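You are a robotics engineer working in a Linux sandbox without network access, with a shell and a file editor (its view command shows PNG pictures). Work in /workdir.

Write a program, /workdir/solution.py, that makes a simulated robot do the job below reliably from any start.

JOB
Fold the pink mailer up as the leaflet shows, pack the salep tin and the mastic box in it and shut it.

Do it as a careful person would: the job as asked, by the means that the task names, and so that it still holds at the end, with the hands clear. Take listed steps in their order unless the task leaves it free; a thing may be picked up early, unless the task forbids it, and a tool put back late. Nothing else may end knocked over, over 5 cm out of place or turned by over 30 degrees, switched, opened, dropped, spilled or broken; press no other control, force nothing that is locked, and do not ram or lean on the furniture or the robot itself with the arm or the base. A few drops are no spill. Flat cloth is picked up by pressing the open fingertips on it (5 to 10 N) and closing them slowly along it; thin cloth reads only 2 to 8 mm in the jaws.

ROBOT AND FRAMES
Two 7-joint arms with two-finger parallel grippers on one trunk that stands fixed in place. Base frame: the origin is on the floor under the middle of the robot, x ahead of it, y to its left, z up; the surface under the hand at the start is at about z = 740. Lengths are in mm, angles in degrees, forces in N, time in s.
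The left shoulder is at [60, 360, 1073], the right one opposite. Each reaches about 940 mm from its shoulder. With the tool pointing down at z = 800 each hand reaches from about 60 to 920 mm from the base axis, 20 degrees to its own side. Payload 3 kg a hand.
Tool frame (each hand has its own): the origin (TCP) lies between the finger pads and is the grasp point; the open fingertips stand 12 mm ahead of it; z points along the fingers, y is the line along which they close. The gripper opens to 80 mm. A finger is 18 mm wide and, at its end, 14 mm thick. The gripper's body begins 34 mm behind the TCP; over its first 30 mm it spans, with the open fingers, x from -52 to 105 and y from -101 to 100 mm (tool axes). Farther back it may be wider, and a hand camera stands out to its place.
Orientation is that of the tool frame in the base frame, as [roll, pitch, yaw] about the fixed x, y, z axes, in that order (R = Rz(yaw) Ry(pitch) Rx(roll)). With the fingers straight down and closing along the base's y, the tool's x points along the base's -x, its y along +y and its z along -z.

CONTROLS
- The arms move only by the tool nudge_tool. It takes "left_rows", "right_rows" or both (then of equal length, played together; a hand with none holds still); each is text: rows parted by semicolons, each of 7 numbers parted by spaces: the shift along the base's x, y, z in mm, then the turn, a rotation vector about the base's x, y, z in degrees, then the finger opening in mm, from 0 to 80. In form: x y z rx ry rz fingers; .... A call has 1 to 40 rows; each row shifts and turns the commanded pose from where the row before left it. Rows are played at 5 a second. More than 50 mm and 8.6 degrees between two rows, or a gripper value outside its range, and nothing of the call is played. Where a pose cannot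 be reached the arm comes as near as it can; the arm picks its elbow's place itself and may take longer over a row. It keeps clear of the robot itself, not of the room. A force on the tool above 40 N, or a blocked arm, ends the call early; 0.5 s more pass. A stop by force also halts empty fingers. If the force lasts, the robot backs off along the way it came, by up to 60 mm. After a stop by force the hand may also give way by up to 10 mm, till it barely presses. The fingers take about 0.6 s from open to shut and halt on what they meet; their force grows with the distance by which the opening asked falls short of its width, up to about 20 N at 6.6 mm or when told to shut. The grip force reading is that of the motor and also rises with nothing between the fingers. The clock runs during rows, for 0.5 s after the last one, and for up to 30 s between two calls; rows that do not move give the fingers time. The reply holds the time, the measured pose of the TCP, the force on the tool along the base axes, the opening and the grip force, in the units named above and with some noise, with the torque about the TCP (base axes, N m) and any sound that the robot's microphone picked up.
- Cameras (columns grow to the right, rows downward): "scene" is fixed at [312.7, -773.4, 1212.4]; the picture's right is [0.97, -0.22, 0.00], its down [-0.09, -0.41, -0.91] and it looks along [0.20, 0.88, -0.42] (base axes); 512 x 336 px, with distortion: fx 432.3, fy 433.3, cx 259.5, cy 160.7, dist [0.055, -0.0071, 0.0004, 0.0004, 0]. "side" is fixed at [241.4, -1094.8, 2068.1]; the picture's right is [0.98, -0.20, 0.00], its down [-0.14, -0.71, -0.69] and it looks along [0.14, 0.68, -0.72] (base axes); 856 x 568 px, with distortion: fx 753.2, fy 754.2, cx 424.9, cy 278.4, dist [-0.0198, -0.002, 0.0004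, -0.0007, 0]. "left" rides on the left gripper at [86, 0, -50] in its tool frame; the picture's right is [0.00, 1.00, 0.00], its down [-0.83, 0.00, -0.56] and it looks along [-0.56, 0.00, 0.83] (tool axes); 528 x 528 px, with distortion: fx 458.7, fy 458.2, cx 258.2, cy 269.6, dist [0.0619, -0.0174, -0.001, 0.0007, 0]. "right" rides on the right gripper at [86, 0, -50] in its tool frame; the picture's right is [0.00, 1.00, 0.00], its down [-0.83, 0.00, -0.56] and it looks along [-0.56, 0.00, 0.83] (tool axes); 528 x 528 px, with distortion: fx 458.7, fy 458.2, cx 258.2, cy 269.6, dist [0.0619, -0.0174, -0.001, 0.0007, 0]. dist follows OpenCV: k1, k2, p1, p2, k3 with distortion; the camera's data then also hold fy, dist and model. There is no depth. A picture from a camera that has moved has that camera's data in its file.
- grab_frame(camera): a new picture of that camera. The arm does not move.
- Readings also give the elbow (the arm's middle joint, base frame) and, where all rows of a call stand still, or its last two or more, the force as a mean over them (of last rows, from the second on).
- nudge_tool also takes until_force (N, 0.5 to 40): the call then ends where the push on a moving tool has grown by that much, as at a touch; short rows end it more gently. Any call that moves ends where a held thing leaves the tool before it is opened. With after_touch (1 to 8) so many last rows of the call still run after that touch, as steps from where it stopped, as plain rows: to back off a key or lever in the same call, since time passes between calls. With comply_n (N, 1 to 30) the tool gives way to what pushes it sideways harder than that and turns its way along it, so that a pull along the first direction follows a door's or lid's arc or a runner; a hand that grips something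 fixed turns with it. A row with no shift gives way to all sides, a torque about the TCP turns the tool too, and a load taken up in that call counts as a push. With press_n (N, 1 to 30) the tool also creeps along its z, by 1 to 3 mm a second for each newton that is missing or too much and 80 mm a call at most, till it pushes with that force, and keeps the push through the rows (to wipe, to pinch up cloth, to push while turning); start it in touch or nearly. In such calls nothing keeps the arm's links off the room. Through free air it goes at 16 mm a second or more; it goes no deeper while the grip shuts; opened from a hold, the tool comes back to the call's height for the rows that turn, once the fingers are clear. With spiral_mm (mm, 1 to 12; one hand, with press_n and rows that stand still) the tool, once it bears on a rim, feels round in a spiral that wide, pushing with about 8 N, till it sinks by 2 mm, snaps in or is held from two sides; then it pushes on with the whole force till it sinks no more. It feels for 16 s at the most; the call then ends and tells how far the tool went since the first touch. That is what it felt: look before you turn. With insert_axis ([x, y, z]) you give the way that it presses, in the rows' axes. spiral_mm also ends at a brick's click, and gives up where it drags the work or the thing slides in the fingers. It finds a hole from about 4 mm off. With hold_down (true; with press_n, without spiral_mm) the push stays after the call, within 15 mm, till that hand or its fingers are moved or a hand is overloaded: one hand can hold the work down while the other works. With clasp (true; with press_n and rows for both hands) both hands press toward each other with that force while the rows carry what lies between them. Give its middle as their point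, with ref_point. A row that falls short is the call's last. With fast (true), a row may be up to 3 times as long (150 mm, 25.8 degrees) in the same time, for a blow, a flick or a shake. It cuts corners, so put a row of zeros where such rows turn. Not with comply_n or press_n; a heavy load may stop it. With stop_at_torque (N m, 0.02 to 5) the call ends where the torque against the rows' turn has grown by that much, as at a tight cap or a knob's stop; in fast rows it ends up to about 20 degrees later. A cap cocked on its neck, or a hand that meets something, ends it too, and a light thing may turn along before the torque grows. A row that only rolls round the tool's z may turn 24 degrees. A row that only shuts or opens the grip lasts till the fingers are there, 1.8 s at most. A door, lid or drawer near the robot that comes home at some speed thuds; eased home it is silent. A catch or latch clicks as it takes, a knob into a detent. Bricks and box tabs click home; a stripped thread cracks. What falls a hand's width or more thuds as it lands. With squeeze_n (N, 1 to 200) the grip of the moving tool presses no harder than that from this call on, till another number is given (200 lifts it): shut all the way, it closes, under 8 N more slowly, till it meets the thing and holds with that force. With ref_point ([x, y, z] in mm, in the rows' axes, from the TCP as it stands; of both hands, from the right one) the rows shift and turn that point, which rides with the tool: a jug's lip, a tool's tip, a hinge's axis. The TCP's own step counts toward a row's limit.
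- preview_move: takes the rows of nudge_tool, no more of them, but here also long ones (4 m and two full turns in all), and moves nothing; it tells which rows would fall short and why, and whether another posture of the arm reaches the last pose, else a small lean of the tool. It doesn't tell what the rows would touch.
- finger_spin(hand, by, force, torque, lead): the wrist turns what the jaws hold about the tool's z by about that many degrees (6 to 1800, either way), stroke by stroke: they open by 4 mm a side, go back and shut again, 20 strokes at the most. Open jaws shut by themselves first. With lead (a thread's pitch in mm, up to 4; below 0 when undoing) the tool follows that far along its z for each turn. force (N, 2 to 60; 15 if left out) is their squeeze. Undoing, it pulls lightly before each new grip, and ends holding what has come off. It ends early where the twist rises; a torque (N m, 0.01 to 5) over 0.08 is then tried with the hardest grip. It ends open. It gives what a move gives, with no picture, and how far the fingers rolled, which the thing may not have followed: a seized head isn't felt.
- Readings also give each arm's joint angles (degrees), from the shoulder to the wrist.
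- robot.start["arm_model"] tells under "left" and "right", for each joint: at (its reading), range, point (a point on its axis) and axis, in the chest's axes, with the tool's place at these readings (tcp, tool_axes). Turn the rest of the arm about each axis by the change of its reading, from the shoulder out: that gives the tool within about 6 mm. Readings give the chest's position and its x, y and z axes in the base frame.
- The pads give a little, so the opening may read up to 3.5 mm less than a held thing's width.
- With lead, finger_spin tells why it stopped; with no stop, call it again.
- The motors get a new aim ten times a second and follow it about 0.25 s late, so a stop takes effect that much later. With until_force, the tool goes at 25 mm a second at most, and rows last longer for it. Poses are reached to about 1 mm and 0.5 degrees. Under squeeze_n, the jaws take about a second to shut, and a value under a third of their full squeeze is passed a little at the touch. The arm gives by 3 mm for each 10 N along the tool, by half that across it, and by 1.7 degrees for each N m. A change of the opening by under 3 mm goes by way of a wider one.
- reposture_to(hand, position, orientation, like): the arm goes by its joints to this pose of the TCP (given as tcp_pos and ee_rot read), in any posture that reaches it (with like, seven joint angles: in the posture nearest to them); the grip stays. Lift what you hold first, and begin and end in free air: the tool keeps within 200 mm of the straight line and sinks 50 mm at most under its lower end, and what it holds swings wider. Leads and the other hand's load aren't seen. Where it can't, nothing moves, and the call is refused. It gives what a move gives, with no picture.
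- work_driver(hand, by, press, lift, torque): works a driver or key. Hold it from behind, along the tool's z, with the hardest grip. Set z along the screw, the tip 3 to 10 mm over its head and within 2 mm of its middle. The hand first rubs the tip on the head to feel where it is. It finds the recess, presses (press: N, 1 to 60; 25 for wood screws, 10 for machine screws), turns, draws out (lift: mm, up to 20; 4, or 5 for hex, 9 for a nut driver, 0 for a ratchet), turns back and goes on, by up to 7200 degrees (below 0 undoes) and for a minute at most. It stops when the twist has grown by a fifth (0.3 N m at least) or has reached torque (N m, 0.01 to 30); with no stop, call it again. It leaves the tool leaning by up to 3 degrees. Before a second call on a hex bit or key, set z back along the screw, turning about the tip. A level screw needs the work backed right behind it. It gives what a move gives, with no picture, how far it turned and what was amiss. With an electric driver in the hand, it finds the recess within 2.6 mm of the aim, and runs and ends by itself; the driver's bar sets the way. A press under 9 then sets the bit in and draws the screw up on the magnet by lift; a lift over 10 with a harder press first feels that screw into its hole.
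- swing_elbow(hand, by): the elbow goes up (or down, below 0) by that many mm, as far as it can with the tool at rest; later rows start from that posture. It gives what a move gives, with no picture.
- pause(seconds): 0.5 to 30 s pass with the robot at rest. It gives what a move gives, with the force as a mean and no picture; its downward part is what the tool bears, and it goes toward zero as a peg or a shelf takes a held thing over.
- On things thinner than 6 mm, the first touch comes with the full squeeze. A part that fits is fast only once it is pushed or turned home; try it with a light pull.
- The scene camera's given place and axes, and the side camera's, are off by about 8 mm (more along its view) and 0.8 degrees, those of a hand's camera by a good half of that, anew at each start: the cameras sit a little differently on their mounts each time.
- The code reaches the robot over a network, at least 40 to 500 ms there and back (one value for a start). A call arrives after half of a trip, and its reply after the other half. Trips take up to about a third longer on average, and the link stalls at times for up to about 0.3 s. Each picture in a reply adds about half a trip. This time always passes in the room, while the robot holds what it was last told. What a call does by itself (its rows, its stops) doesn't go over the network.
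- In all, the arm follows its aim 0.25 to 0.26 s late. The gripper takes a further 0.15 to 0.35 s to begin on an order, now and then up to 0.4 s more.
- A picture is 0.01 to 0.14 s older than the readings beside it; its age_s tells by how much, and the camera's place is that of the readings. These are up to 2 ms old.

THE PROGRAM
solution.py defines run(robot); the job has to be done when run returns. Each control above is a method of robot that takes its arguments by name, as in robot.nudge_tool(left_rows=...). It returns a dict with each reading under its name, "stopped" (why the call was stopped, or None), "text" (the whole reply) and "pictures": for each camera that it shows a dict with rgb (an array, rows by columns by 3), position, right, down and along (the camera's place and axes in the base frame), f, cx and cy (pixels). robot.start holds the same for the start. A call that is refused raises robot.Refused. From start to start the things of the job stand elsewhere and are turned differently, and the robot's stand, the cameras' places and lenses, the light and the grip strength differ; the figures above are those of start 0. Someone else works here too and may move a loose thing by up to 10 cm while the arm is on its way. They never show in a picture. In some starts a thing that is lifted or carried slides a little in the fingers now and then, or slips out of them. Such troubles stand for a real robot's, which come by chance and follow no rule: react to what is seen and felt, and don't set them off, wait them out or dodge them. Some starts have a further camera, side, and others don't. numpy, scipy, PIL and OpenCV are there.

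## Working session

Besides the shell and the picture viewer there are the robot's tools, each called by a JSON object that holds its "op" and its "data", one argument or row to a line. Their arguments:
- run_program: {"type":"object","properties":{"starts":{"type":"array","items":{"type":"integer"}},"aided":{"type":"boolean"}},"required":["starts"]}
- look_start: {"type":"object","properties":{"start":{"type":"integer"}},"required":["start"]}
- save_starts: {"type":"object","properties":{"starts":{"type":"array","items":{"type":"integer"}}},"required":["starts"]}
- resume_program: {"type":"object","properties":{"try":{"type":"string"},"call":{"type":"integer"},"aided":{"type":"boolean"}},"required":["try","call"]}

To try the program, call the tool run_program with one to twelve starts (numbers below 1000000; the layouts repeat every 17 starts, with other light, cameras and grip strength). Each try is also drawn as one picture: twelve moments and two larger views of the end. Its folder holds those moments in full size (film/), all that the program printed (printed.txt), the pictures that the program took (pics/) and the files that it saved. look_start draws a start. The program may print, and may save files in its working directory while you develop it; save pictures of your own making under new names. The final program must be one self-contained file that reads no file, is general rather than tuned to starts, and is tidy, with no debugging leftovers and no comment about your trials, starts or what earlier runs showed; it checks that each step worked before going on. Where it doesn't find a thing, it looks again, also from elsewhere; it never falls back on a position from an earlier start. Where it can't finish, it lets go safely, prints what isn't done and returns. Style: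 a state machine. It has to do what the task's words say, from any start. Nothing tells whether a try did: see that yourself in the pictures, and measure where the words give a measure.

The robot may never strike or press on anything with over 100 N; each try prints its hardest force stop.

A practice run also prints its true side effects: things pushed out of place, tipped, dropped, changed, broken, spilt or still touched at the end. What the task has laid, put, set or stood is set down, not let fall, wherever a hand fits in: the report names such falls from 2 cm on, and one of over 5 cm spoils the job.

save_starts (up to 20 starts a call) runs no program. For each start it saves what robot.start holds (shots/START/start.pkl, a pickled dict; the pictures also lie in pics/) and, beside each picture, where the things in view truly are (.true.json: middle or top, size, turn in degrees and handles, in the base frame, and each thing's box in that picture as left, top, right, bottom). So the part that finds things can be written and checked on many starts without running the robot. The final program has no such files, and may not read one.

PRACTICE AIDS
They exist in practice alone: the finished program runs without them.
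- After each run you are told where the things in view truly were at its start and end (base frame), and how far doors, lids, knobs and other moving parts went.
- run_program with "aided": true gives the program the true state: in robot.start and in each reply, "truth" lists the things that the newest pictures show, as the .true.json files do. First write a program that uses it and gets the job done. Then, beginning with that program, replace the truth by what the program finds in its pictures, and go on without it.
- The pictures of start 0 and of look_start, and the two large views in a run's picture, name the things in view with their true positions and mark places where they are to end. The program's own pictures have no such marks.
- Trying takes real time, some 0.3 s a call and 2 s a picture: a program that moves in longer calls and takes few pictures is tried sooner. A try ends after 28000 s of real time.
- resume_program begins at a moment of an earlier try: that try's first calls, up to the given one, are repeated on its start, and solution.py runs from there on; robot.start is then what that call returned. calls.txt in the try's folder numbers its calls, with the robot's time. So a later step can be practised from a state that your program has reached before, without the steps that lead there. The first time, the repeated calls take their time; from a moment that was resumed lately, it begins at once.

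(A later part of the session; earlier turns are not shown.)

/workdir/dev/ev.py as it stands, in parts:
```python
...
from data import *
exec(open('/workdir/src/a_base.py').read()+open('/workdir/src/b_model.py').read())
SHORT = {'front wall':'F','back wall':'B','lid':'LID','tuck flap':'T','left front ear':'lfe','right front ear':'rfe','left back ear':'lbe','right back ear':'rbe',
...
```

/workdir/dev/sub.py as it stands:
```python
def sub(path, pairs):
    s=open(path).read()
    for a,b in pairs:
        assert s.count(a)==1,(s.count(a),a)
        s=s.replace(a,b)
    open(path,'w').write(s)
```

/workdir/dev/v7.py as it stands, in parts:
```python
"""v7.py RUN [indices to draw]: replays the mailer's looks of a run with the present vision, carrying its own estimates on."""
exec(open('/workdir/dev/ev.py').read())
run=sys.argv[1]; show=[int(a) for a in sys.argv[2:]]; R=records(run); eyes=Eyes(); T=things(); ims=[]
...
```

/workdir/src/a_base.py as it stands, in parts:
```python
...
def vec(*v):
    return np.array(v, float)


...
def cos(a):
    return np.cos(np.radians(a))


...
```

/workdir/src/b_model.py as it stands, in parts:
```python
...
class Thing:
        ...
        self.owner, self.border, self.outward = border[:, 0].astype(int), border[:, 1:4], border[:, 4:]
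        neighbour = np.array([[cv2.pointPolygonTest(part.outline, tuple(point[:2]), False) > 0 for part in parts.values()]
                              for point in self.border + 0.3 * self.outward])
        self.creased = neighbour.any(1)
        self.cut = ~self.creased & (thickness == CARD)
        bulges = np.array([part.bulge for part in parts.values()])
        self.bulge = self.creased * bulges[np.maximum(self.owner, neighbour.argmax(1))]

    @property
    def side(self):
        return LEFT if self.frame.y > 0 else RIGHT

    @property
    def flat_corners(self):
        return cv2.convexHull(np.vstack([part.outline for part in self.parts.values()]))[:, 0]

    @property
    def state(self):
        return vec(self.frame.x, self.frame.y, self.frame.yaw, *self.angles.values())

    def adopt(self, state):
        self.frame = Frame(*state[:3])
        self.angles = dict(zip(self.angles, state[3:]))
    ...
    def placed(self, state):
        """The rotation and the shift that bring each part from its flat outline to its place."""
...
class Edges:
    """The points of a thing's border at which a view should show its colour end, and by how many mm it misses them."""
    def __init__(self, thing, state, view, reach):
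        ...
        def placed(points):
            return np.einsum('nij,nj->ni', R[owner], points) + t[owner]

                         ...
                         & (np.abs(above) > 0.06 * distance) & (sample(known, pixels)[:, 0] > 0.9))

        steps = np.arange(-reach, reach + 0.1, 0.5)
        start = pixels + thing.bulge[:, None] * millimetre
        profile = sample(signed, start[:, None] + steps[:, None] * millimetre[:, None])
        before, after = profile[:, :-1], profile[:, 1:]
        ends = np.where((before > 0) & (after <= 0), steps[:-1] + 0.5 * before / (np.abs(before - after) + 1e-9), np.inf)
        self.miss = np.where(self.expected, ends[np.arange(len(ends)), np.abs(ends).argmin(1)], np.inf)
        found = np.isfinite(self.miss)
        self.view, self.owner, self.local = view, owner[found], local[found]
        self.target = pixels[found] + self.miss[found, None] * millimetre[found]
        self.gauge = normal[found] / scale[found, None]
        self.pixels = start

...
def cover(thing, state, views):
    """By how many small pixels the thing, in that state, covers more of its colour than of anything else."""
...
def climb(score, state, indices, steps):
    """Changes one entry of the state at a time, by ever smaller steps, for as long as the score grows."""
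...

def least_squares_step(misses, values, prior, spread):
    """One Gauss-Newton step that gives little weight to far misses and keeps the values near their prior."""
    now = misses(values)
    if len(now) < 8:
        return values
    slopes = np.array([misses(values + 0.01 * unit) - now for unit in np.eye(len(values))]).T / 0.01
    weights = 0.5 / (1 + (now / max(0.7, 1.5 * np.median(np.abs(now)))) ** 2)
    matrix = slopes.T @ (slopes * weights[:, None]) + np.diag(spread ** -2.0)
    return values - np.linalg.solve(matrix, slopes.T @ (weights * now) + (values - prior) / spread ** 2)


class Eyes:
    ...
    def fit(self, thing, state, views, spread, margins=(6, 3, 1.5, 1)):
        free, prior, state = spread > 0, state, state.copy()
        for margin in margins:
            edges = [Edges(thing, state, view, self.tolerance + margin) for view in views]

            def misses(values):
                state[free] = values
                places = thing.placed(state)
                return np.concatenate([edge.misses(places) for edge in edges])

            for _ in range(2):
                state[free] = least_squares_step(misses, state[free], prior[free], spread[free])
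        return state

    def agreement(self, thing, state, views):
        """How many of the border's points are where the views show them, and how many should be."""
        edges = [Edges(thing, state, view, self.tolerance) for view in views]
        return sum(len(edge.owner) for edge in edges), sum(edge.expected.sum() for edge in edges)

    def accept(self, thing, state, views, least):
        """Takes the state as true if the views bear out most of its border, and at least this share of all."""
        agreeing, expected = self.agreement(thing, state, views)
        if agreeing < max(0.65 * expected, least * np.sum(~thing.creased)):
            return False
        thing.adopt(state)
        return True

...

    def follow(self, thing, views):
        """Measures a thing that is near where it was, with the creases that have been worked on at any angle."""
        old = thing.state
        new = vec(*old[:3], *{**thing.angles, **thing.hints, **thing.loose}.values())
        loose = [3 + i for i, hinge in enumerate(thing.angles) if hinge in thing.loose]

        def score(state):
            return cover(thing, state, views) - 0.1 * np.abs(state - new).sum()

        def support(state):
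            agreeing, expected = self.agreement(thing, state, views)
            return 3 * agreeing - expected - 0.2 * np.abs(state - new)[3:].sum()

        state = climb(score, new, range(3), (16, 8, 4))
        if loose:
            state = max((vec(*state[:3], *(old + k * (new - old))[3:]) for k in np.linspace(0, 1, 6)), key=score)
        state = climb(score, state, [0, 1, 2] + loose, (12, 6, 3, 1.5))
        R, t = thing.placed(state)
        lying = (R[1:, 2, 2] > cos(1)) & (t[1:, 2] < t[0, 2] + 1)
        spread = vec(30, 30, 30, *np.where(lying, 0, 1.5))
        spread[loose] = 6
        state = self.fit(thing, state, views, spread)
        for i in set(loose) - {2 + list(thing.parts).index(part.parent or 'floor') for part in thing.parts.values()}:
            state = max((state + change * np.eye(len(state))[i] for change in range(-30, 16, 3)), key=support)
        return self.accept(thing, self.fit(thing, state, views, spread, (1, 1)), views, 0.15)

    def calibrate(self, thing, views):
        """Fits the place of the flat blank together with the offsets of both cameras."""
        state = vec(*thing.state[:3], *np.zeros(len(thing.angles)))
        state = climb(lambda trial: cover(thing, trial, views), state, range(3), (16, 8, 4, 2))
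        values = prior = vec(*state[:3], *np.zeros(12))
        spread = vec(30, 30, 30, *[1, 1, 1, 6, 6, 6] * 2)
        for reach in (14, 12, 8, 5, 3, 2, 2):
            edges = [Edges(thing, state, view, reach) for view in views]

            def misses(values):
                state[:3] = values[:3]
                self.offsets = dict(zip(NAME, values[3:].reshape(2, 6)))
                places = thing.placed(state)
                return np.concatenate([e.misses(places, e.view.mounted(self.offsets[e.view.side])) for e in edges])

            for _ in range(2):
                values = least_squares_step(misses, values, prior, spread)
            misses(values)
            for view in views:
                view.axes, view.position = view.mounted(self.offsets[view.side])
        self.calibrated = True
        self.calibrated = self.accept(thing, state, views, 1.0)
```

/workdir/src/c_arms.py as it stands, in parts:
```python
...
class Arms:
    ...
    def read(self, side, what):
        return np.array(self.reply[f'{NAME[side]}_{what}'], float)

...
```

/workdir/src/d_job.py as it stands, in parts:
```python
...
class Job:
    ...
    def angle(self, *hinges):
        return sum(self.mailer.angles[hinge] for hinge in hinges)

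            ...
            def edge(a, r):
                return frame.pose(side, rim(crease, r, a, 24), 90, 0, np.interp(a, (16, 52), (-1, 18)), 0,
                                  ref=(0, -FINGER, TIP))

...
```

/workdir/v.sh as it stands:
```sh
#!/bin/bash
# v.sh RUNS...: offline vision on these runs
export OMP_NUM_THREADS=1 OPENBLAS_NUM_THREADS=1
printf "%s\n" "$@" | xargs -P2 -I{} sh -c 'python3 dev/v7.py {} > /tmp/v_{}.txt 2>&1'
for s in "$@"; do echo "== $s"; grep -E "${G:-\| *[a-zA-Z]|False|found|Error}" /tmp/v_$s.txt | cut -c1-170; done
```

View /workdir/pics/a.png

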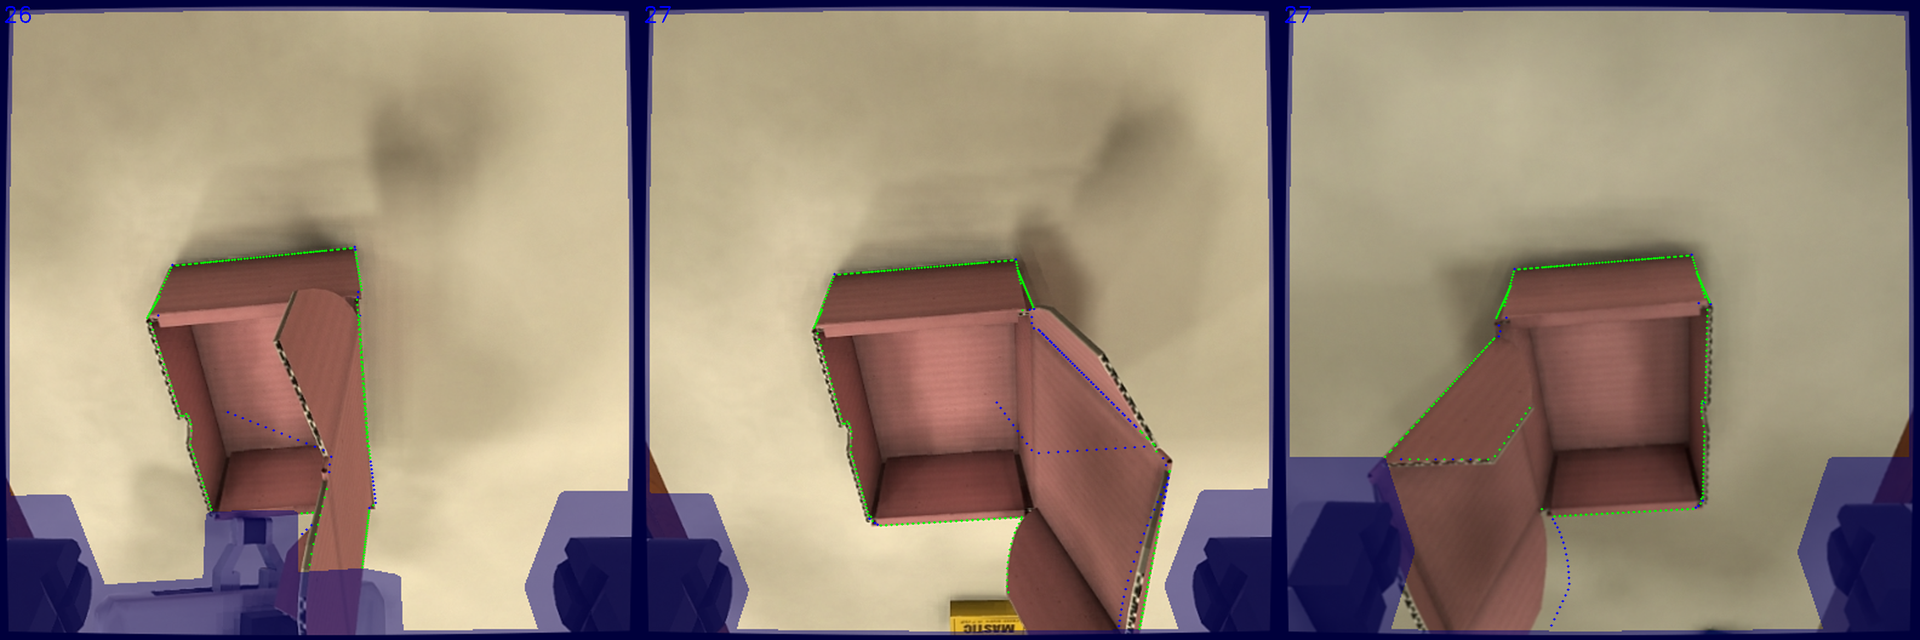

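View /workdir/pics/b.png

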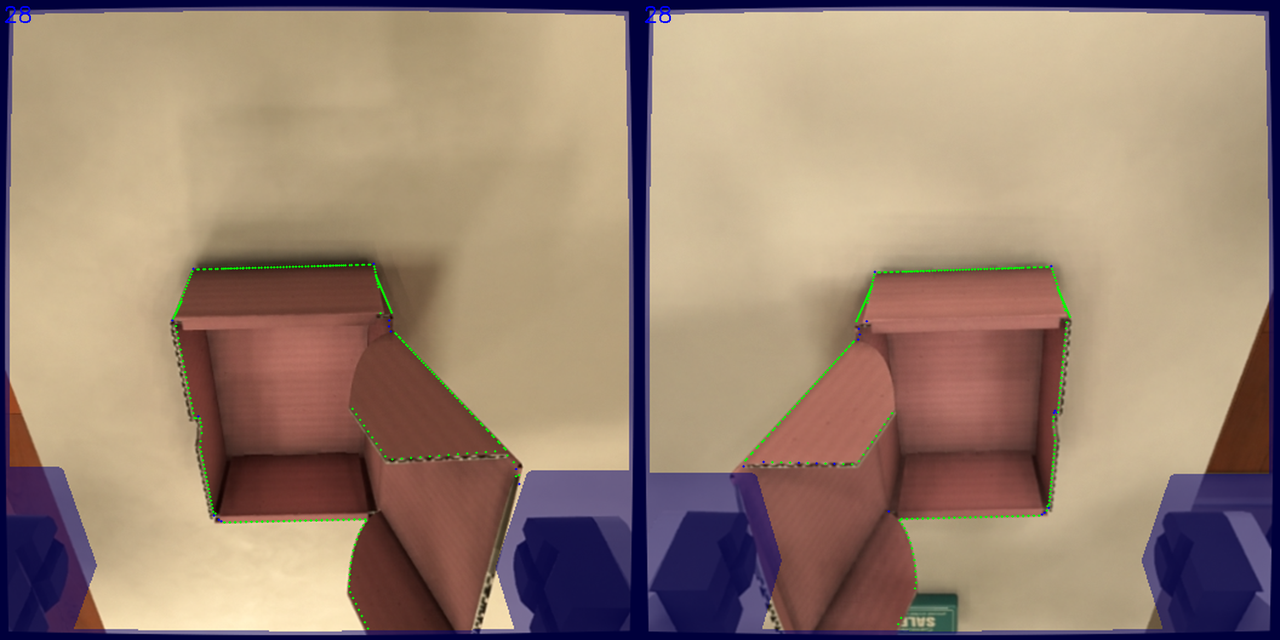

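View /workdir/pics/c.png

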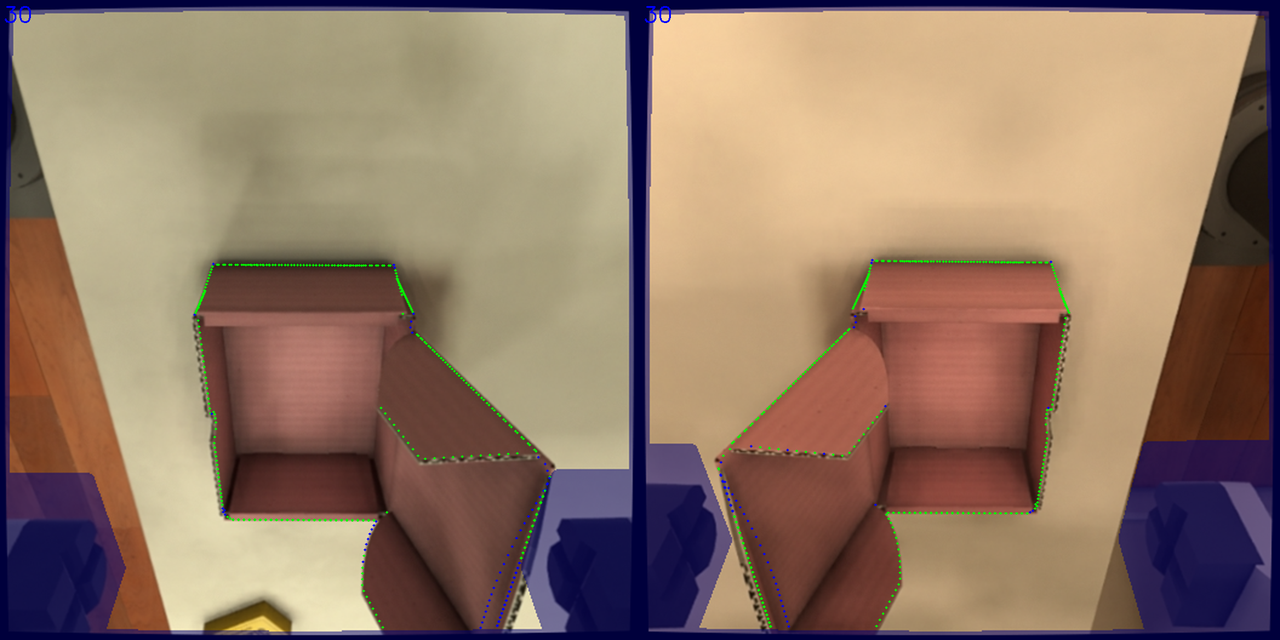

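```bash
cd /workdir; cp -r src old/src_0750; cat > /tmp/e.py <<'EOF'
import sys; sys.path.insert(0,'/workdir/dev')
from sub import sub
s=open('src/b_model.py').read()
a=s.index('    def follow(self, thing, views):'); b=s.index('    def calibrate(self, thing, views):')
s=s[:a]+'''    def swing(self, thing, state, views, index, cost):
        """Tries a crease at all angles and takes the one that explains the views best, if that gains more than cost."""
        def merit(trial):
            agreeing, expected = self.agreement(thing, trial, views)
            change = abs(trial[index] - state[index])
            return cover(thing, trial, views) + 3 * agreeing - expected - 0.2 * change - cost * (change > 4)

        unit = np.eye(len(state))[index]
        return max((state + change * unit for change in range(-150, 151, 3) if -40 < state[index] + change < 130), key=merit)

    def follow(self, thing, views):
        """Measures a thing that is near where it was, with the creases that have been worked on at any angle."""
        old = thing.state
        new = vec(*old[:3], *{**thing.angles, **thing.hints, **thing.loose}.values())
        index = {hinge: 3 + i for i, hinge in enumerate(thing.angles)}
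        loose = [index[hinge] for hinge in thing.loose]

        def score(state):
            return cover(thing, state, views) - 0.1 * np.abs(state - new).sum()

        def fitted(state, margins=(6, 3, 1.5, 1)):
            R, t = thing.placed(state)
            lying = (R[1:, 2, 2] > cos(1)) & (t[1:, 2] < t[0, 2] + 1)
            spread = vec(30, 30, 30, *np.where(lying, 0, 1.5))
            spread[loose] = 6
            return self.fit(thing, state, views, spread, margins)

        state = climb(score, new, range(3), (16, 8, 4))
        if loose:
            state = max((vec(*state[:3], *(old + k * (new - old))[3:]) for k in np.linspace(0, 1, 6)), key=score)
        state = fitted(climb(score, state, [0, 1, 2] + loose, (12, 6, 3, 1.5)))
        for hinge in thing.flaps:
            if hinge in thing.loose:
                state = self.swing(thing, state, views, index[hinge], 0)
        state = fitted(state, (1, 1))
        if index and self.calibrated and self.share(thing, state, views) < 0.9:
            for hinge in reversed(index):
                state = self.swing(thing, state, views, index[hinge], 20)
            state = fitted(state)
        return self.accept(thing, state, views, 0.15)

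'''+s[b:]
open('src/b_model.py','w').write(s)
sub('src/b_model.py',[('''    def accept(self, thing, state, views, least):''','''    def share(self, thing, state, views):
        agreeing, expected = self.agreement(thing, state, views)
        return agreeing / max(expected, 1)

    def accept(self, thing, state, views, least):'''),
('''    @property
    def flat_corners(self):''','''    @property
    def flaps(self):
        """The parts on which no others hang."""
        return [hinge for hinge in self.angles if all(part.parent != hinge for part in self.parts.values())]

    @property
    def flat_corners(self):''')])
EOF
python3 /tmp/e.py; time TH=7 ./v.sh 057_start{0,4,9,1,8,12,6,13} | grep -v -E "\|([lr]t [0-9/]+ ?)+$"
```

```text
Still running in the background as job /tmp/bash_jobs.1000/e377fe4ad382 (pid 13493).
```

```bash
sleep 60; cd /workdir; cat /tmp/bash_jobs.1000/e377fe4ad382/stdout; for s in 0 4 9 1 8 12; do echo == $s; grep -E "\| *[a-zA-Z]|False|found|Error| [0-9][0-9]\.[0-9]s" /tmp/v_057_start$s.txt | cut -c1-150; done
```

```text
== 057_start0
13 raise_back  r  True  247/259  95% 2.2s d -0.6 -0.3 -0.6 |T 21/1
48 shut_lid    lr True  662/695  95% 40.1s d  0.1 -0.3 -0.4 |ri 96/86
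== 057_start4
14 raise_back  l  True  262/275  95% 2.3s d  0.2 -0.5  0.4 |T 27/2
== 057_start9
17 raise_back  l  True  269/280  96% 2.3s d -0.8 -0.3  0.3 |T 28/2
23 fold_side   lr True  626/674  93% 42.3s d -0.5  0.5 -0.1 |rt 23/56 ri 62/28
24 recover     lr True  619/666  93% 0.7s d -0.8  0.6 -0.1 |rt 23/56 ri 62/28
25 get_ready   r  True  233/251  93% 0.5s d -1.6  1.0 -0.2 |ri 62/28
31 fold_side   lr True  590/673  88% 37.3s d -0.4  0.6  0.1 |lt 54/6 li 64/86 rt 59/86
32 recover     lr True  566/662  85% 34.9s d -1.0  0.6  0.1 |lt 48/6 li 68/86 rt 60/86
34 recover     lr False 217/390  56% 50.6s d -10.7 233.7 -85.9 |lt 47/-5 li 67/94 rt 59/86
36 recover     lr False 168/234  72% 44.2s d -10.8 233.7 -85.9 |li 67/94 rt 59/86
38 recover     lr False 233/440  53% 46.4s d -10.7 233.7 -85.9 |lt 47/-5 li 67/94 rt 59/86
== 057_start1
21 fold_side   lr True  565/629  90% 45.0s d  2.0 -0.8 -0.6 |lt 59/81 rt 0/56 ri 85/29
22 recover     lr True  527/596  88% 44.9s d  1.9 -0.4 -0.7 |lt 57/81 rt 0/56 ri 85/29
30 fold_tuck   lr True  702/794  88% 42.9s d  0.9 -0.4 -0.5 |T 133/51 lt 57/81
33 stow        r  True  385/417  92% 0.6s d  0.7 -0.3 -0.5 |T 134/51 lt 56/81
35 leave       lr True  678/764  89% 37.8s d  0.8 -0.2 -0.5 |T 129/51 lt 57/81 rt 56/86
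39 stow        l  True  339/379  89% 22.3s d  1.3  0.2  0.0 |T 129/51 lt 57/81 rt 58/86
41 leave       lr True  704/792  89% 42.0s d  0.7 -0.2 -0.6 |T 130/51 lt 59/81 rt 59/86
== 057_start8
== 057_start12
15 raise_back  r  True  267/272  98% 1.7s d  0.1 -0.2  0.4 |T 14/1
16 crease_back r  True  282/305  92% 0.6s d -0.3  0.1  0.2 |T 13/1
17 fold_ears   r  True  315/330  95% 3.6s d -0.4  0.2  0.3 |T 13/1
18 get_ready   lr True  676/712  95% 1.0s d -0.6 -0.1  0.4 |T 12/1
19 get_ready   l  True  267/288  93% 0.6s d -0.2  0.3  0.5 |T 11/1
20 fold_ears   l  True  283/308  92% 2.8s d -0.2 -0.3  0.3 |T 10/1
== 057_start6
18 raise_back  r  True  282/291  97% 1.9s d -0.7  0.5 -0.2 |T 5/-2
32 fold_tuck   lr True  687/746  92% 3.9s d -0.2  0.5  0.2 |T 130/52
35 stow        r  True  354/389  91% 0.6s d -0.7  1.1  0.0 |T 130/52
37 leave       lr True  686/742  92% 1.0s d -0.3  0.7  0.1 |T 131/52
41 stow        l  True  339/360  94% 0.7s d -0.3  1.1  0.3 |T 131/52
43 leave       lr True  702/747  94% 1.0s d -0.4  0.6  0.1 |T 131/52
== 057_start13
13 raise_back  r  True  257/262  98% 1.9s d  0.8  0.9 -0.0 |T 33/1
32 leave       lr True  625/670  93% 1.1s d  1.0  1.1 -0.2 |rbe 82/89 lt 59/86 rt 56/88
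36 stow        l  True  303/315  96% 0.5s d  1.1  1.6 -0.1 |rbe 82/89 lt 59/86 rt 55/88
38 leave       lr True  606/643  94% 0.7s d  0.9  1.1 -0.2 |rbe 81/89 lt 58/86 rt 55/88
== 0
13 raise_back  r  True  247/259  95% 2.2s d -0.6 -0.3 -0.6 |T 21/1
14 crease_back r  True  295/324  91% 18.3s d -0.3 -0.4 -0.3 |
41 recover     lr True  599/630  95% 48.3s d  0.0  0.0 -0.4 |
44 recover     lr True  609/674  90% 41.0s d  0.1 -0.4 -0.3 |lt 58/89
45 get_ready   r  True  335/359  93% 0.6s d -0.5  1.2 -0.9 |lt 57/89
46 recover     lr True  636/693  92% 3.4s d  0.4  0.4 -0.7 |lt 56/89
47 get_ready   r  True  337/357  94% 0.5s d -0.2  1.8 -0.9 |lt 55/89
48 shut_lid    lr True  662/695  95% 40.1s d  0.1 -0.3 -0.4 |ri 96/86
== 4
14 raise_back  l  True  262/275  95% 2.3s d  0.2 -0.5  0.4 |T 27/2
15 crease_back l  True  300/323  93% 21.4s d -0.9 -0.8  0.6 |
== 9
17 raise_back  l  True  269/280  96% 2.3s d -0.8 -0.3  0.3 |T 28/2
18 crease_back l  True  283/313  90% 20.3s d -0.1  0.3  0.4 |
23 fold_side   lr True  626/674  93% 42.3s d -0.5  0.5 -0.1 |rt 23/56 ri 62/28
24 recover     lr True  619/666  93% 0.7s d -0.8  0.6 -0.1 |rt 23/56 ri 62/28
25 get_ready   r  True  233/251  93% 0.5s d -1.6  1.0 -0.2 |ri 62/28
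31 fold_side   lr True  590/673  88% 37.3s d -0.4  0.6  0.1 |lt 54/6 li 64/86 rt 59/86
32 recover     lr True  566/662  85% 34.9s d -1.0  0.6  0.1 |lt 48/6 li 68/86 rt 60/86
33 get_ready   l  True  226/248  91% 0.6s d  0.9  0.0  0.1 |rt 59/86
34 recover     lr False 217/390  56% 50.6s d -10.7 233.7 -85.9 |lt 47/-5 li 67/94 rt 59/86
36 recover     lr False 168/234  72% 44.2s d -10.8 233.7 -85.9 |li 67/94 rt 59/86
38 recover     lr False 233/440  53% 46.4s d -10.7 233.7 -85.9 |lt 47/-5 li 67/94 rt 59/86
== 1
19 fold_side   lr True  621/669  93% 3.0s d  0.9 -0.4 -0.6 |lt 90/81
20 get_ready   r  True  301/308  98% 0.5s d  0.5 -0.9 -0.5 |lt 90/81
21 fold_side   lr True  565/629  90% 45.0s d  2.0 -0.8 -0.6 |lt 59/81 rt 0/56 ri 85/29
22 recover     lr True  527/596  88% 44.9s d  1.9 -0.4 -0.7 |lt 57/81 rt 0/56 ri 85/29
23 get_ready   r  True  239/252  95% 0.6s d -0.7 -0.6 -0.6 |lt 56/81
24 fold_side   lr True  578/622  93% 4.6s d  0.8 -0.9 -0.5 |lt 55/81
25 get_ready   r  True  269/282  95% 0.6s d  0.6 -0.9 -0.3 |lt 55/81
26 fold_wing   r  True  295/311  95% 2.0s d  1.1 -0.4 -0.6 |lt 55/81
27 get_ready   lr True  598/645  93% 0.8s d  1.1 -0.5 -0.6 |lt 55/81
28 get_ready   l  True  247/254  97% 0.5s d  1.8  0.4 -0.3 |lt 55/81
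29 fold_wing   l  True  263/276  95% 1.6s d  1.8  0.4 -0.1 |lt 55/81
30 fold_tuck   lr True  702/794  88% 42.9s d  0.9 -0.4 -0.5 |T 133/51 lt 57/81
33 stow        r  True  385/417  92% 0.6s d  0.7 -0.3 -0.5 |T 134/51 lt 56/81
35 leave       lr True  678/764  89% 37.8s d  0.8 -0.2 -0.5 |T 129/51 lt 57/81 rt 56/86
39 stow        l  True  339/379  89% 22.3s d  1.3  0.2  0.0 |T 129/51 lt 57/81 rt 58/86
41 leave       lr True  704/792  89% 42.0s d  0.7 -0.2 -0.6 |T 130/51 lt 59/81 rt 59/86
43 get_ready   r  True  332/359  92% 0.5s d  1.0  0.2 -0.7 |lt 58/81 rt 59/86
44 shut_lid    lr True  542/573  95% 3.3s d  1.3  0.0 -0.2 |lt 56/81 rt 57/86
== 8
19 fold_side   lr True  641/673  95% 3.6s d -0.1 -0.2 -0.3 |rt 90/81
20 get_ready   l  True  304/312  97% 0.5s d  0.9 -0.5 -0.2 |rt 90/81
21 fold_side   lr True  595/622  96% 2.8s d -0.1 -0.1 -0.4 |rt 90/81
22 get_ready   l  True  258/267  97% 0.6s d  0.2  0.2 -0.2 |rt 90/81
23 fold_wing   l  True  272/287  95% 1.9s d  0.3 -0.5 -0.1 |rt 90/81
24 get_ready   lr True  587/619  95% 0.7s d  0.7 -0.5 -0.2 |rt 90/81
26 fold_wing   r  True  267/281  95% 1.7s d -0.1  0.1 -0.4 |rt 90/81
27 fold_tuck   lr True  641/705  91% 3.5s d  0.9 -0.6 -0.2 |rt 90/82
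30 stow        r  True  340/364  93% 23.1s d  1.0 -0.7 -0.2 |lt 59/87 rt 90/82
32 leave       lr True  641/687  93% 0.9s d  0.9 -0.5  0.0 |lt 58/87 rt 90/82
36 stow        l  True  317/331  96% 0.6s d  0.7 -0.1  0.1 |lt 58/87 rt 90/82
38 leave       lr True  627/663  95% 0.8s d  0.8 -0.4 -0.0 |lt 57/87 rt 89/82
40 get_ready   l  True  262/274  96% 0.5s d  0.8  0.2  0.2 |lt 57/87 rt 89/82
41 recover     lr True  641/677  95% 3.4s d  0.6 -0.6 -0.0 |lt 57/87 rt 90/82
42 get_ready   l  True  266/286  93% 0.6s d  0.4 -0.6 -0.0 |lt 57/87 rt 90/82
43 reopen_lid  l  True  267/278  96% 1.7s d  0.6 -0.3 -0.0 |lt 57/87 rt 90/82
44 recover     lr True  704/732  96% 3.6s d  0.2 -0.4 -0.1 |lt 56/87 rt 90/82
45 get_ready   l  True  315/324  97% 0.6s d  0.1 -0.0 -0.0 |rt 90/82
46 shut_lid    lr True  517/540  96% 4.1s d  0.0 -0.5 -0.1 |lt 55/86 rt 90/82
== 12
15 raise_back  r  True  267/272  98% 1.7s d  0.1 -0.2  0.4 |T 14/1
16 crease_back r  True  282/305  92% 0.6s d -0.3  0.1  0.2 |T 13/1
17 fold_ears   r  True  315/330  95% 3.6s d -0.4  0.2  0.3 |T 13/1
18 get_ready   lr True  676/712  95% 1.0s d -0.6 -0.1  0.4 |T 12/1
19 get_ready   l  True  267/288  93% 0.6s d -0.2  0.3  0.5 |T 11/1
20 fold_ears   l  True  283/308  92% 2.8s d -0.2 -0.3  0.3 |T 10/1
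```

```bash
cd /workdir; cat > /tmp/e.py <<'EOF'
import sys; sys.path.insert(0,'/workdir/dev')
from sub import sub
s=open('src/b_model.py').read()
a=s.index('    def swing(self, thing'); b=s.index('    def calibrate(self, thing, views):')
s=s[:a]+'''    def rethink(self, thing, state, views, flap):
        """Where the views belie the cut edge of a flap, tries that flap at all angles."""
        i = list(thing.parts).index(flap)
        rim = thing.cut & (thing.owner == i)

        def belied(trial):
            agreeing, expected = self.agreement(thing, trial, views, rim)
            return expected - agreeing > max(5, 0.5 * expected)

        def merit(trial):
            agreeing, expected = self.agreement(thing, trial, views, rim)
            return cover(thing, trial, views) + 3 * agreeing - expected - 0.1 * np.abs(trial - state).sum()

        return max(swung(state, 2 + i, 3), key=merit) if belied(state) else state

    def follow(self, thing, views):
        """Measures a thing that is near where it was, with the creases that have been worked on at any angle."""
        old = thing.state
        new = vec(*old[:3], *{**thing.angles, **thing.hints, **thing.loose}.values())
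        loose = [3 + i for i, hinge in enumerate(thing.angles) if hinge in thing.loose]

        def score(state):
            return cover(thing, state, views) - 0.2 * np.abs(state - new).sum()

        state = climb(score, new, range(3), (16, 8, 4))
        if loose:
            state = max((vec(*state[:3], *(old + k * (new - old))[3:]) for k in np.linspace(0, 1, 6)), key=score)
        for i in loose:
            state = max(swung(state, i, 10), key=score)
        state = climb(score, state, [0, 1, 2] + loose, (12, 6, 3, 1.5))
        R, t = thing.placed(state)
        lying = (R[1:, 2, 2] > cos(1)) & (t[1:, 2] < t[0, 2] + 1)
        spread = vec(30, 30, 30, *np.where(lying, 0, 1.5))
        spread[loose] = 6
        state = self.fit(thing, state, views, spread)
        for flap in thing.flaps if self.calibrated else ():
            state = self.rethink(thing, state, views, flap)
        return self.accept(thing, self.fit(thing, state, views, spread, (1, 1)), views, 0.15)

'''+s[b:]
open('src/b_model.py','w').write(s)
sub('src/b_model.py',[('''    def share(self, thing, state, views):
        agreeing, expected = self.agreement(thing, state, views)
        return agreeing / max(expected, 1)

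''',''),
('''    def agreement(self, thing, state, views):
        """How many of the border's points are where the views show them, and how many should be."""
        edges = [Edges(thing, state, view, self.tolerance) for view in views]
        return sum(len(edge.owner) for edge in edges), sum(edge.expected.sum() for edge in edges)
''','''    def agreement(self, thing, state, views, among=True):
        """How many of the border's points are where the views show them, and how many should be."""
        edges = [Edges(thing, state, view, self.tolerance) for view in views]
        return sum(np.sum(edge.found & among) for edge in edges), sum(np.sum(edge.expected & among) for edge in edges)
'''),
('''        found = np.isfinite(self.miss)
''','''        self.found = found = np.isfinite(self.miss)
'''),
('''def least_squares_step(''','''def swung(state, index, step):
    """The state with one crease at all the angles that it can have."""
    unit = np.eye(len(state))[index]
    return [state + change * unit for change in range(-150, 151, step) if change == 0 or -40 < state[index] + change < 125]


def least_squares_step(''')])
EOF
python3 /tmp/e.py; time TH=7 ./v.sh 057_start{0,4,9,1,8,12,6,13} | grep -v -E "\|([lr]t [0-9/]+ ?)+$"
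```

```text
== 057_start0
26 fold_wing   l  True  229/301  76% 2.4s d  0.1  2.4 -0.4 |B 99/91 LID -6/10 lw 30/23
== 057_start4
== 057_start9
23 fold_side   lr True  593/676  88% 6.7s d -0.1  0.5 -0.1 |rfe 67/84 rbe 64/83 rt 29/56 ri 56/28
24 recover     lr True  599/675  89% 2.7s d -0.4  0.6 -0.1 |rfe 66/84 rbe 63/83 rt 29/56 ri 56/28
25 get_ready   r  True  240/259  93% 0.5s d -1.5  1.1 -0.2 |ri 56/28
28 fold_side   lr True  577/659  88% 5.8s d -0.4  0.5  0.4 |li 84/66
30 get_ready   l  True  238/256  93% 0.8s d  1.1  0.8  0.5 |lfe 66/83
31 fold_side   lr True  504/553  91% 8.4s d -0.3  0.4  0.1 |lt 57/6 li 32/86
32 recover     lr True  521/604  86% 5.2s d -0.7  0.3  0.2 |lfe 63/84 lbe 63/84 lt 57/6 li 32/86
33 get_ready   l  True  229/243  94% 0.6s d  0.9  0.4  0.1 |lfe 62/84
34 recover     lr False 229/373  61% 10.7s d -11.1 233.6 -85.8 |lbe 62/84 lt 57/-5 li 32/94
36 recover     lr False 158/226  70% 9.8s d -11.1 233.6 -85.8 |li 32/94
38 recover     lr False 230/451  51% 16.2s d -11.1 233.6 -85.8 |lbe 62/84 lt 57/-5 li 32/94
== 057_start1
19 fold_side   lr True  611/659  93% 1.6s d  0.9 -0.4 -0.6 |lt 90/81 li 90/98
20 get_ready   r  True  301/307  98% 0.8s d  0.5 -0.9 -0.5 |lt 90/81 li 90/98
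21 fold_side   lr True  538/599  90% 4.4s d  2.0 -0.8 -0.6 |lt 90/81 li 90/98 rt 30/56 ri 56/29
22 recover     lr True  538/604  89% 1.1s d  1.8 -0.5 -0.8 |lt 90/81 li 90/98 rt 30/56 ri 56/29
23 get_ready   r  True  230/242  95% 0.8s d -0.8 -0.5 -0.7 |lt 90/81 li 90/98
24 fold_side   lr True  551/593  93% 1.6s d  0.8 -0.9 -0.5 |lt 90/81 li 90/98
25 get_ready   r  True  245/254  96% 0.8s d  0.6 -0.8 -0.4 |lt 90/81 li 90/98
26 fold_wing   r  True  269/283  95% 1.1s d  1.2 -0.4 -0.6 |lt 90/81 li 90/98
28 get_ready   l  True  239/246  97% 0.7s d  1.8  0.4 -0.3 |lt 90/81 li 90/98
29 fold_wing   l  True  257/270  95% 0.9s d  1.8  0.4 -0.1 |lt 90/81 li 90/98
30 fold_tuck   lr True  606/654  93% 1.4s d  0.9 -0.5 -0.5 |lt 90/81 li 90/98
33 stow        r  True  303/326  93% 0.7s d  0.7 -0.5 -0.3 |lt 90/81 li 90/98
35 leave       lr True  600/646  93% 1.1s d  0.8 -0.3 -0.5 |lt 90/81 li 90/98
41 leave       lr True  584/634  92% 1.0s d  0.6 -0.4 -0.5 |lt 90/81 li 90/98
43 get_ready   r  True  265/280  95% 0.6s d  1.0 -0.1 -0.6 |lt 90/81 li 90/98
44 shut_lid    lr True  495/526  94% 1.6s d  1.3 -0.0 -0.2 |lt 90/81 li 90/98
== 057_start8
19 fold_side   lr True  631/663  95% 1.6s d -0.1 -0.2 -0.3 |rt 90/81 ri 90/98
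20 get_ready   l  True  304/312  97% 0.7s d  0.9 -0.5 -0.2 |rt 90/81 ri 90/98
21 fold_side   lr True  575/602  96% 1.6s d -0.1 -0.1 -0.4 |rt 90/81 ri 90/98
22 get_ready   l  True  248/257  96% 0.7s d  0.2  0.2 -0.2 |rt 90/81 ri 90/98
23 fold_wing   l  True  262/277  95% 1.0s d  0.3 -0.5 -0.1 |rt 90/81 ri 90/98
24 get_ready   lr True  567/599  95% 1.3s d  0.7 -0.5 -0.2 |rt 90/81 ri 90/98
25 get_ready   r  True  224/234  96% 0.8s d -0.0  0.3 -0.2 |ri 90/98
26 fold_wing   r  True  258/272  95% 1.0s d -0.1  0.1 -0.4 |rt 90/81 ri 90/98
27 fold_tuck   lr True  604/646  93% 1.9s d  0.9 -0.6 -0.2 |rt 90/82 ri 90/98
32 leave       lr True  622/687  91% 3.0s d  0.9 -0.5  0.1 |rt 90/82 ri 90/98
36 stow        l  True  336/351  96% 0.8s d  0.7 -0.2  0.1 |rt 90/82 ri 90/98
40 get_ready   l  True  281/293  96% 0.7s d  0.7  0.1  0.2 |rt 90/82 ri 90/98
41 recover     lr True  626/660  95% 1.7s d  0.6 -0.6 -0.0 |rt 90/82 ri 90/98
42 get_ready   l  True  259/279  93% 0.8s d  0.4 -0.6 -0.1 |rt 90/82 ri 90/98
43 reopen_lid  l  True  267/278  96% 1.0s d  0.6 -0.3 -0.0 |rt 90/82 ri 90/98
44 recover     lr True  687/716  96% 3.4s d  0.2 -0.4 -0.1 |rt 90/82 ri 90/98
45 get_ready   l  True  308/317  97% 0.7s d  0.1 -0.0 -0.0 |rt 90/82 ri 90/98
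46 shut_lid    lr True  505/529  95% 1.6s d  0.0 -0.5 -0.1 |rt 90/82 ri 90/98
== 057_start12
== 057_start6
== 057_start13
real	3m5.483s
user	5m40.088s
sys	0m3.693s
```

```bash
cd /workdir; cat > /tmp/e.py <<'EOF'
import sys; sys.path.insert(0,'/workdir/dev')
from sub import sub
sub('src/b_model.py',[('''        state = climb(score, state, [0, 1, 2] + loose, (12, 6, 3, 1.5))
        R, t = thing.placed(state)
        lying = (R[1:, 2, 2] > cos(1)) & (t[1:, 2] < t[0, 2] + 1)
        spread = vec(30, 30, 30, *np.where(lying, 0, 1.5))
        spread[loose] = 6
        state = self.fit(thing, state, views, spread)
        for flap in thing.flaps if self.calibrated else ():
            state = self.rethink(thing, state, views, flap)
        return self.accept(thing, self.fit(thing, state, views, spread, (1, 1)), views, 0.15)
''','''        for _ in range(2):
            state = climb(score, state, [0, 1, 2] + loose, (12, 6, 3, 1.5))
            R, t = thing.placed(state)
            lying = (R[1:, 2, 2] > cos(1)) & (t[1:, 2] < t[0, 2] + 1)
            spread = vec(30, 30, 30, *np.where(lying, 0, 1.5))
            spread[loose] = 6
            state = fitted = self.fit(thing, state, views, spread)
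            for flap in thing.flaps if self.calibrated else ():
                state = self.rethink(thing, state, views, flap)
            if np.abs(state - fitted).max() < 10:
                break
            new += state - fitted
        return self.accept(thing, self.fit(thing, state, views, spread, (1, 1)), views, 0.15)
''')])
EOF
python3 /tmp/e.py; time TH=6 ./v.sh 057_start{0,8} | grep -v -E "\|([lr][ti] [0-9/]+ ?)+$"; FROM=24 python3 dev/v7.py 057_start0 26
```

```text
== 057_start0
26 fold_wing   l  True  227/289  79% 5.8s d  0.1  2.5 -0.4 |LID -3/10 T 32/1 lw 30/23
== 057_start8
26 fold_wing   l  True  238/299  80% 5.5s d  0.1  2.5 -0.4 |B 98/91 LID -4/10 T 35/1 li 96/89 ri 96/90 lw 31/23
real	1m0.538s
user	1m45.295s
sys	0m0.743s
```

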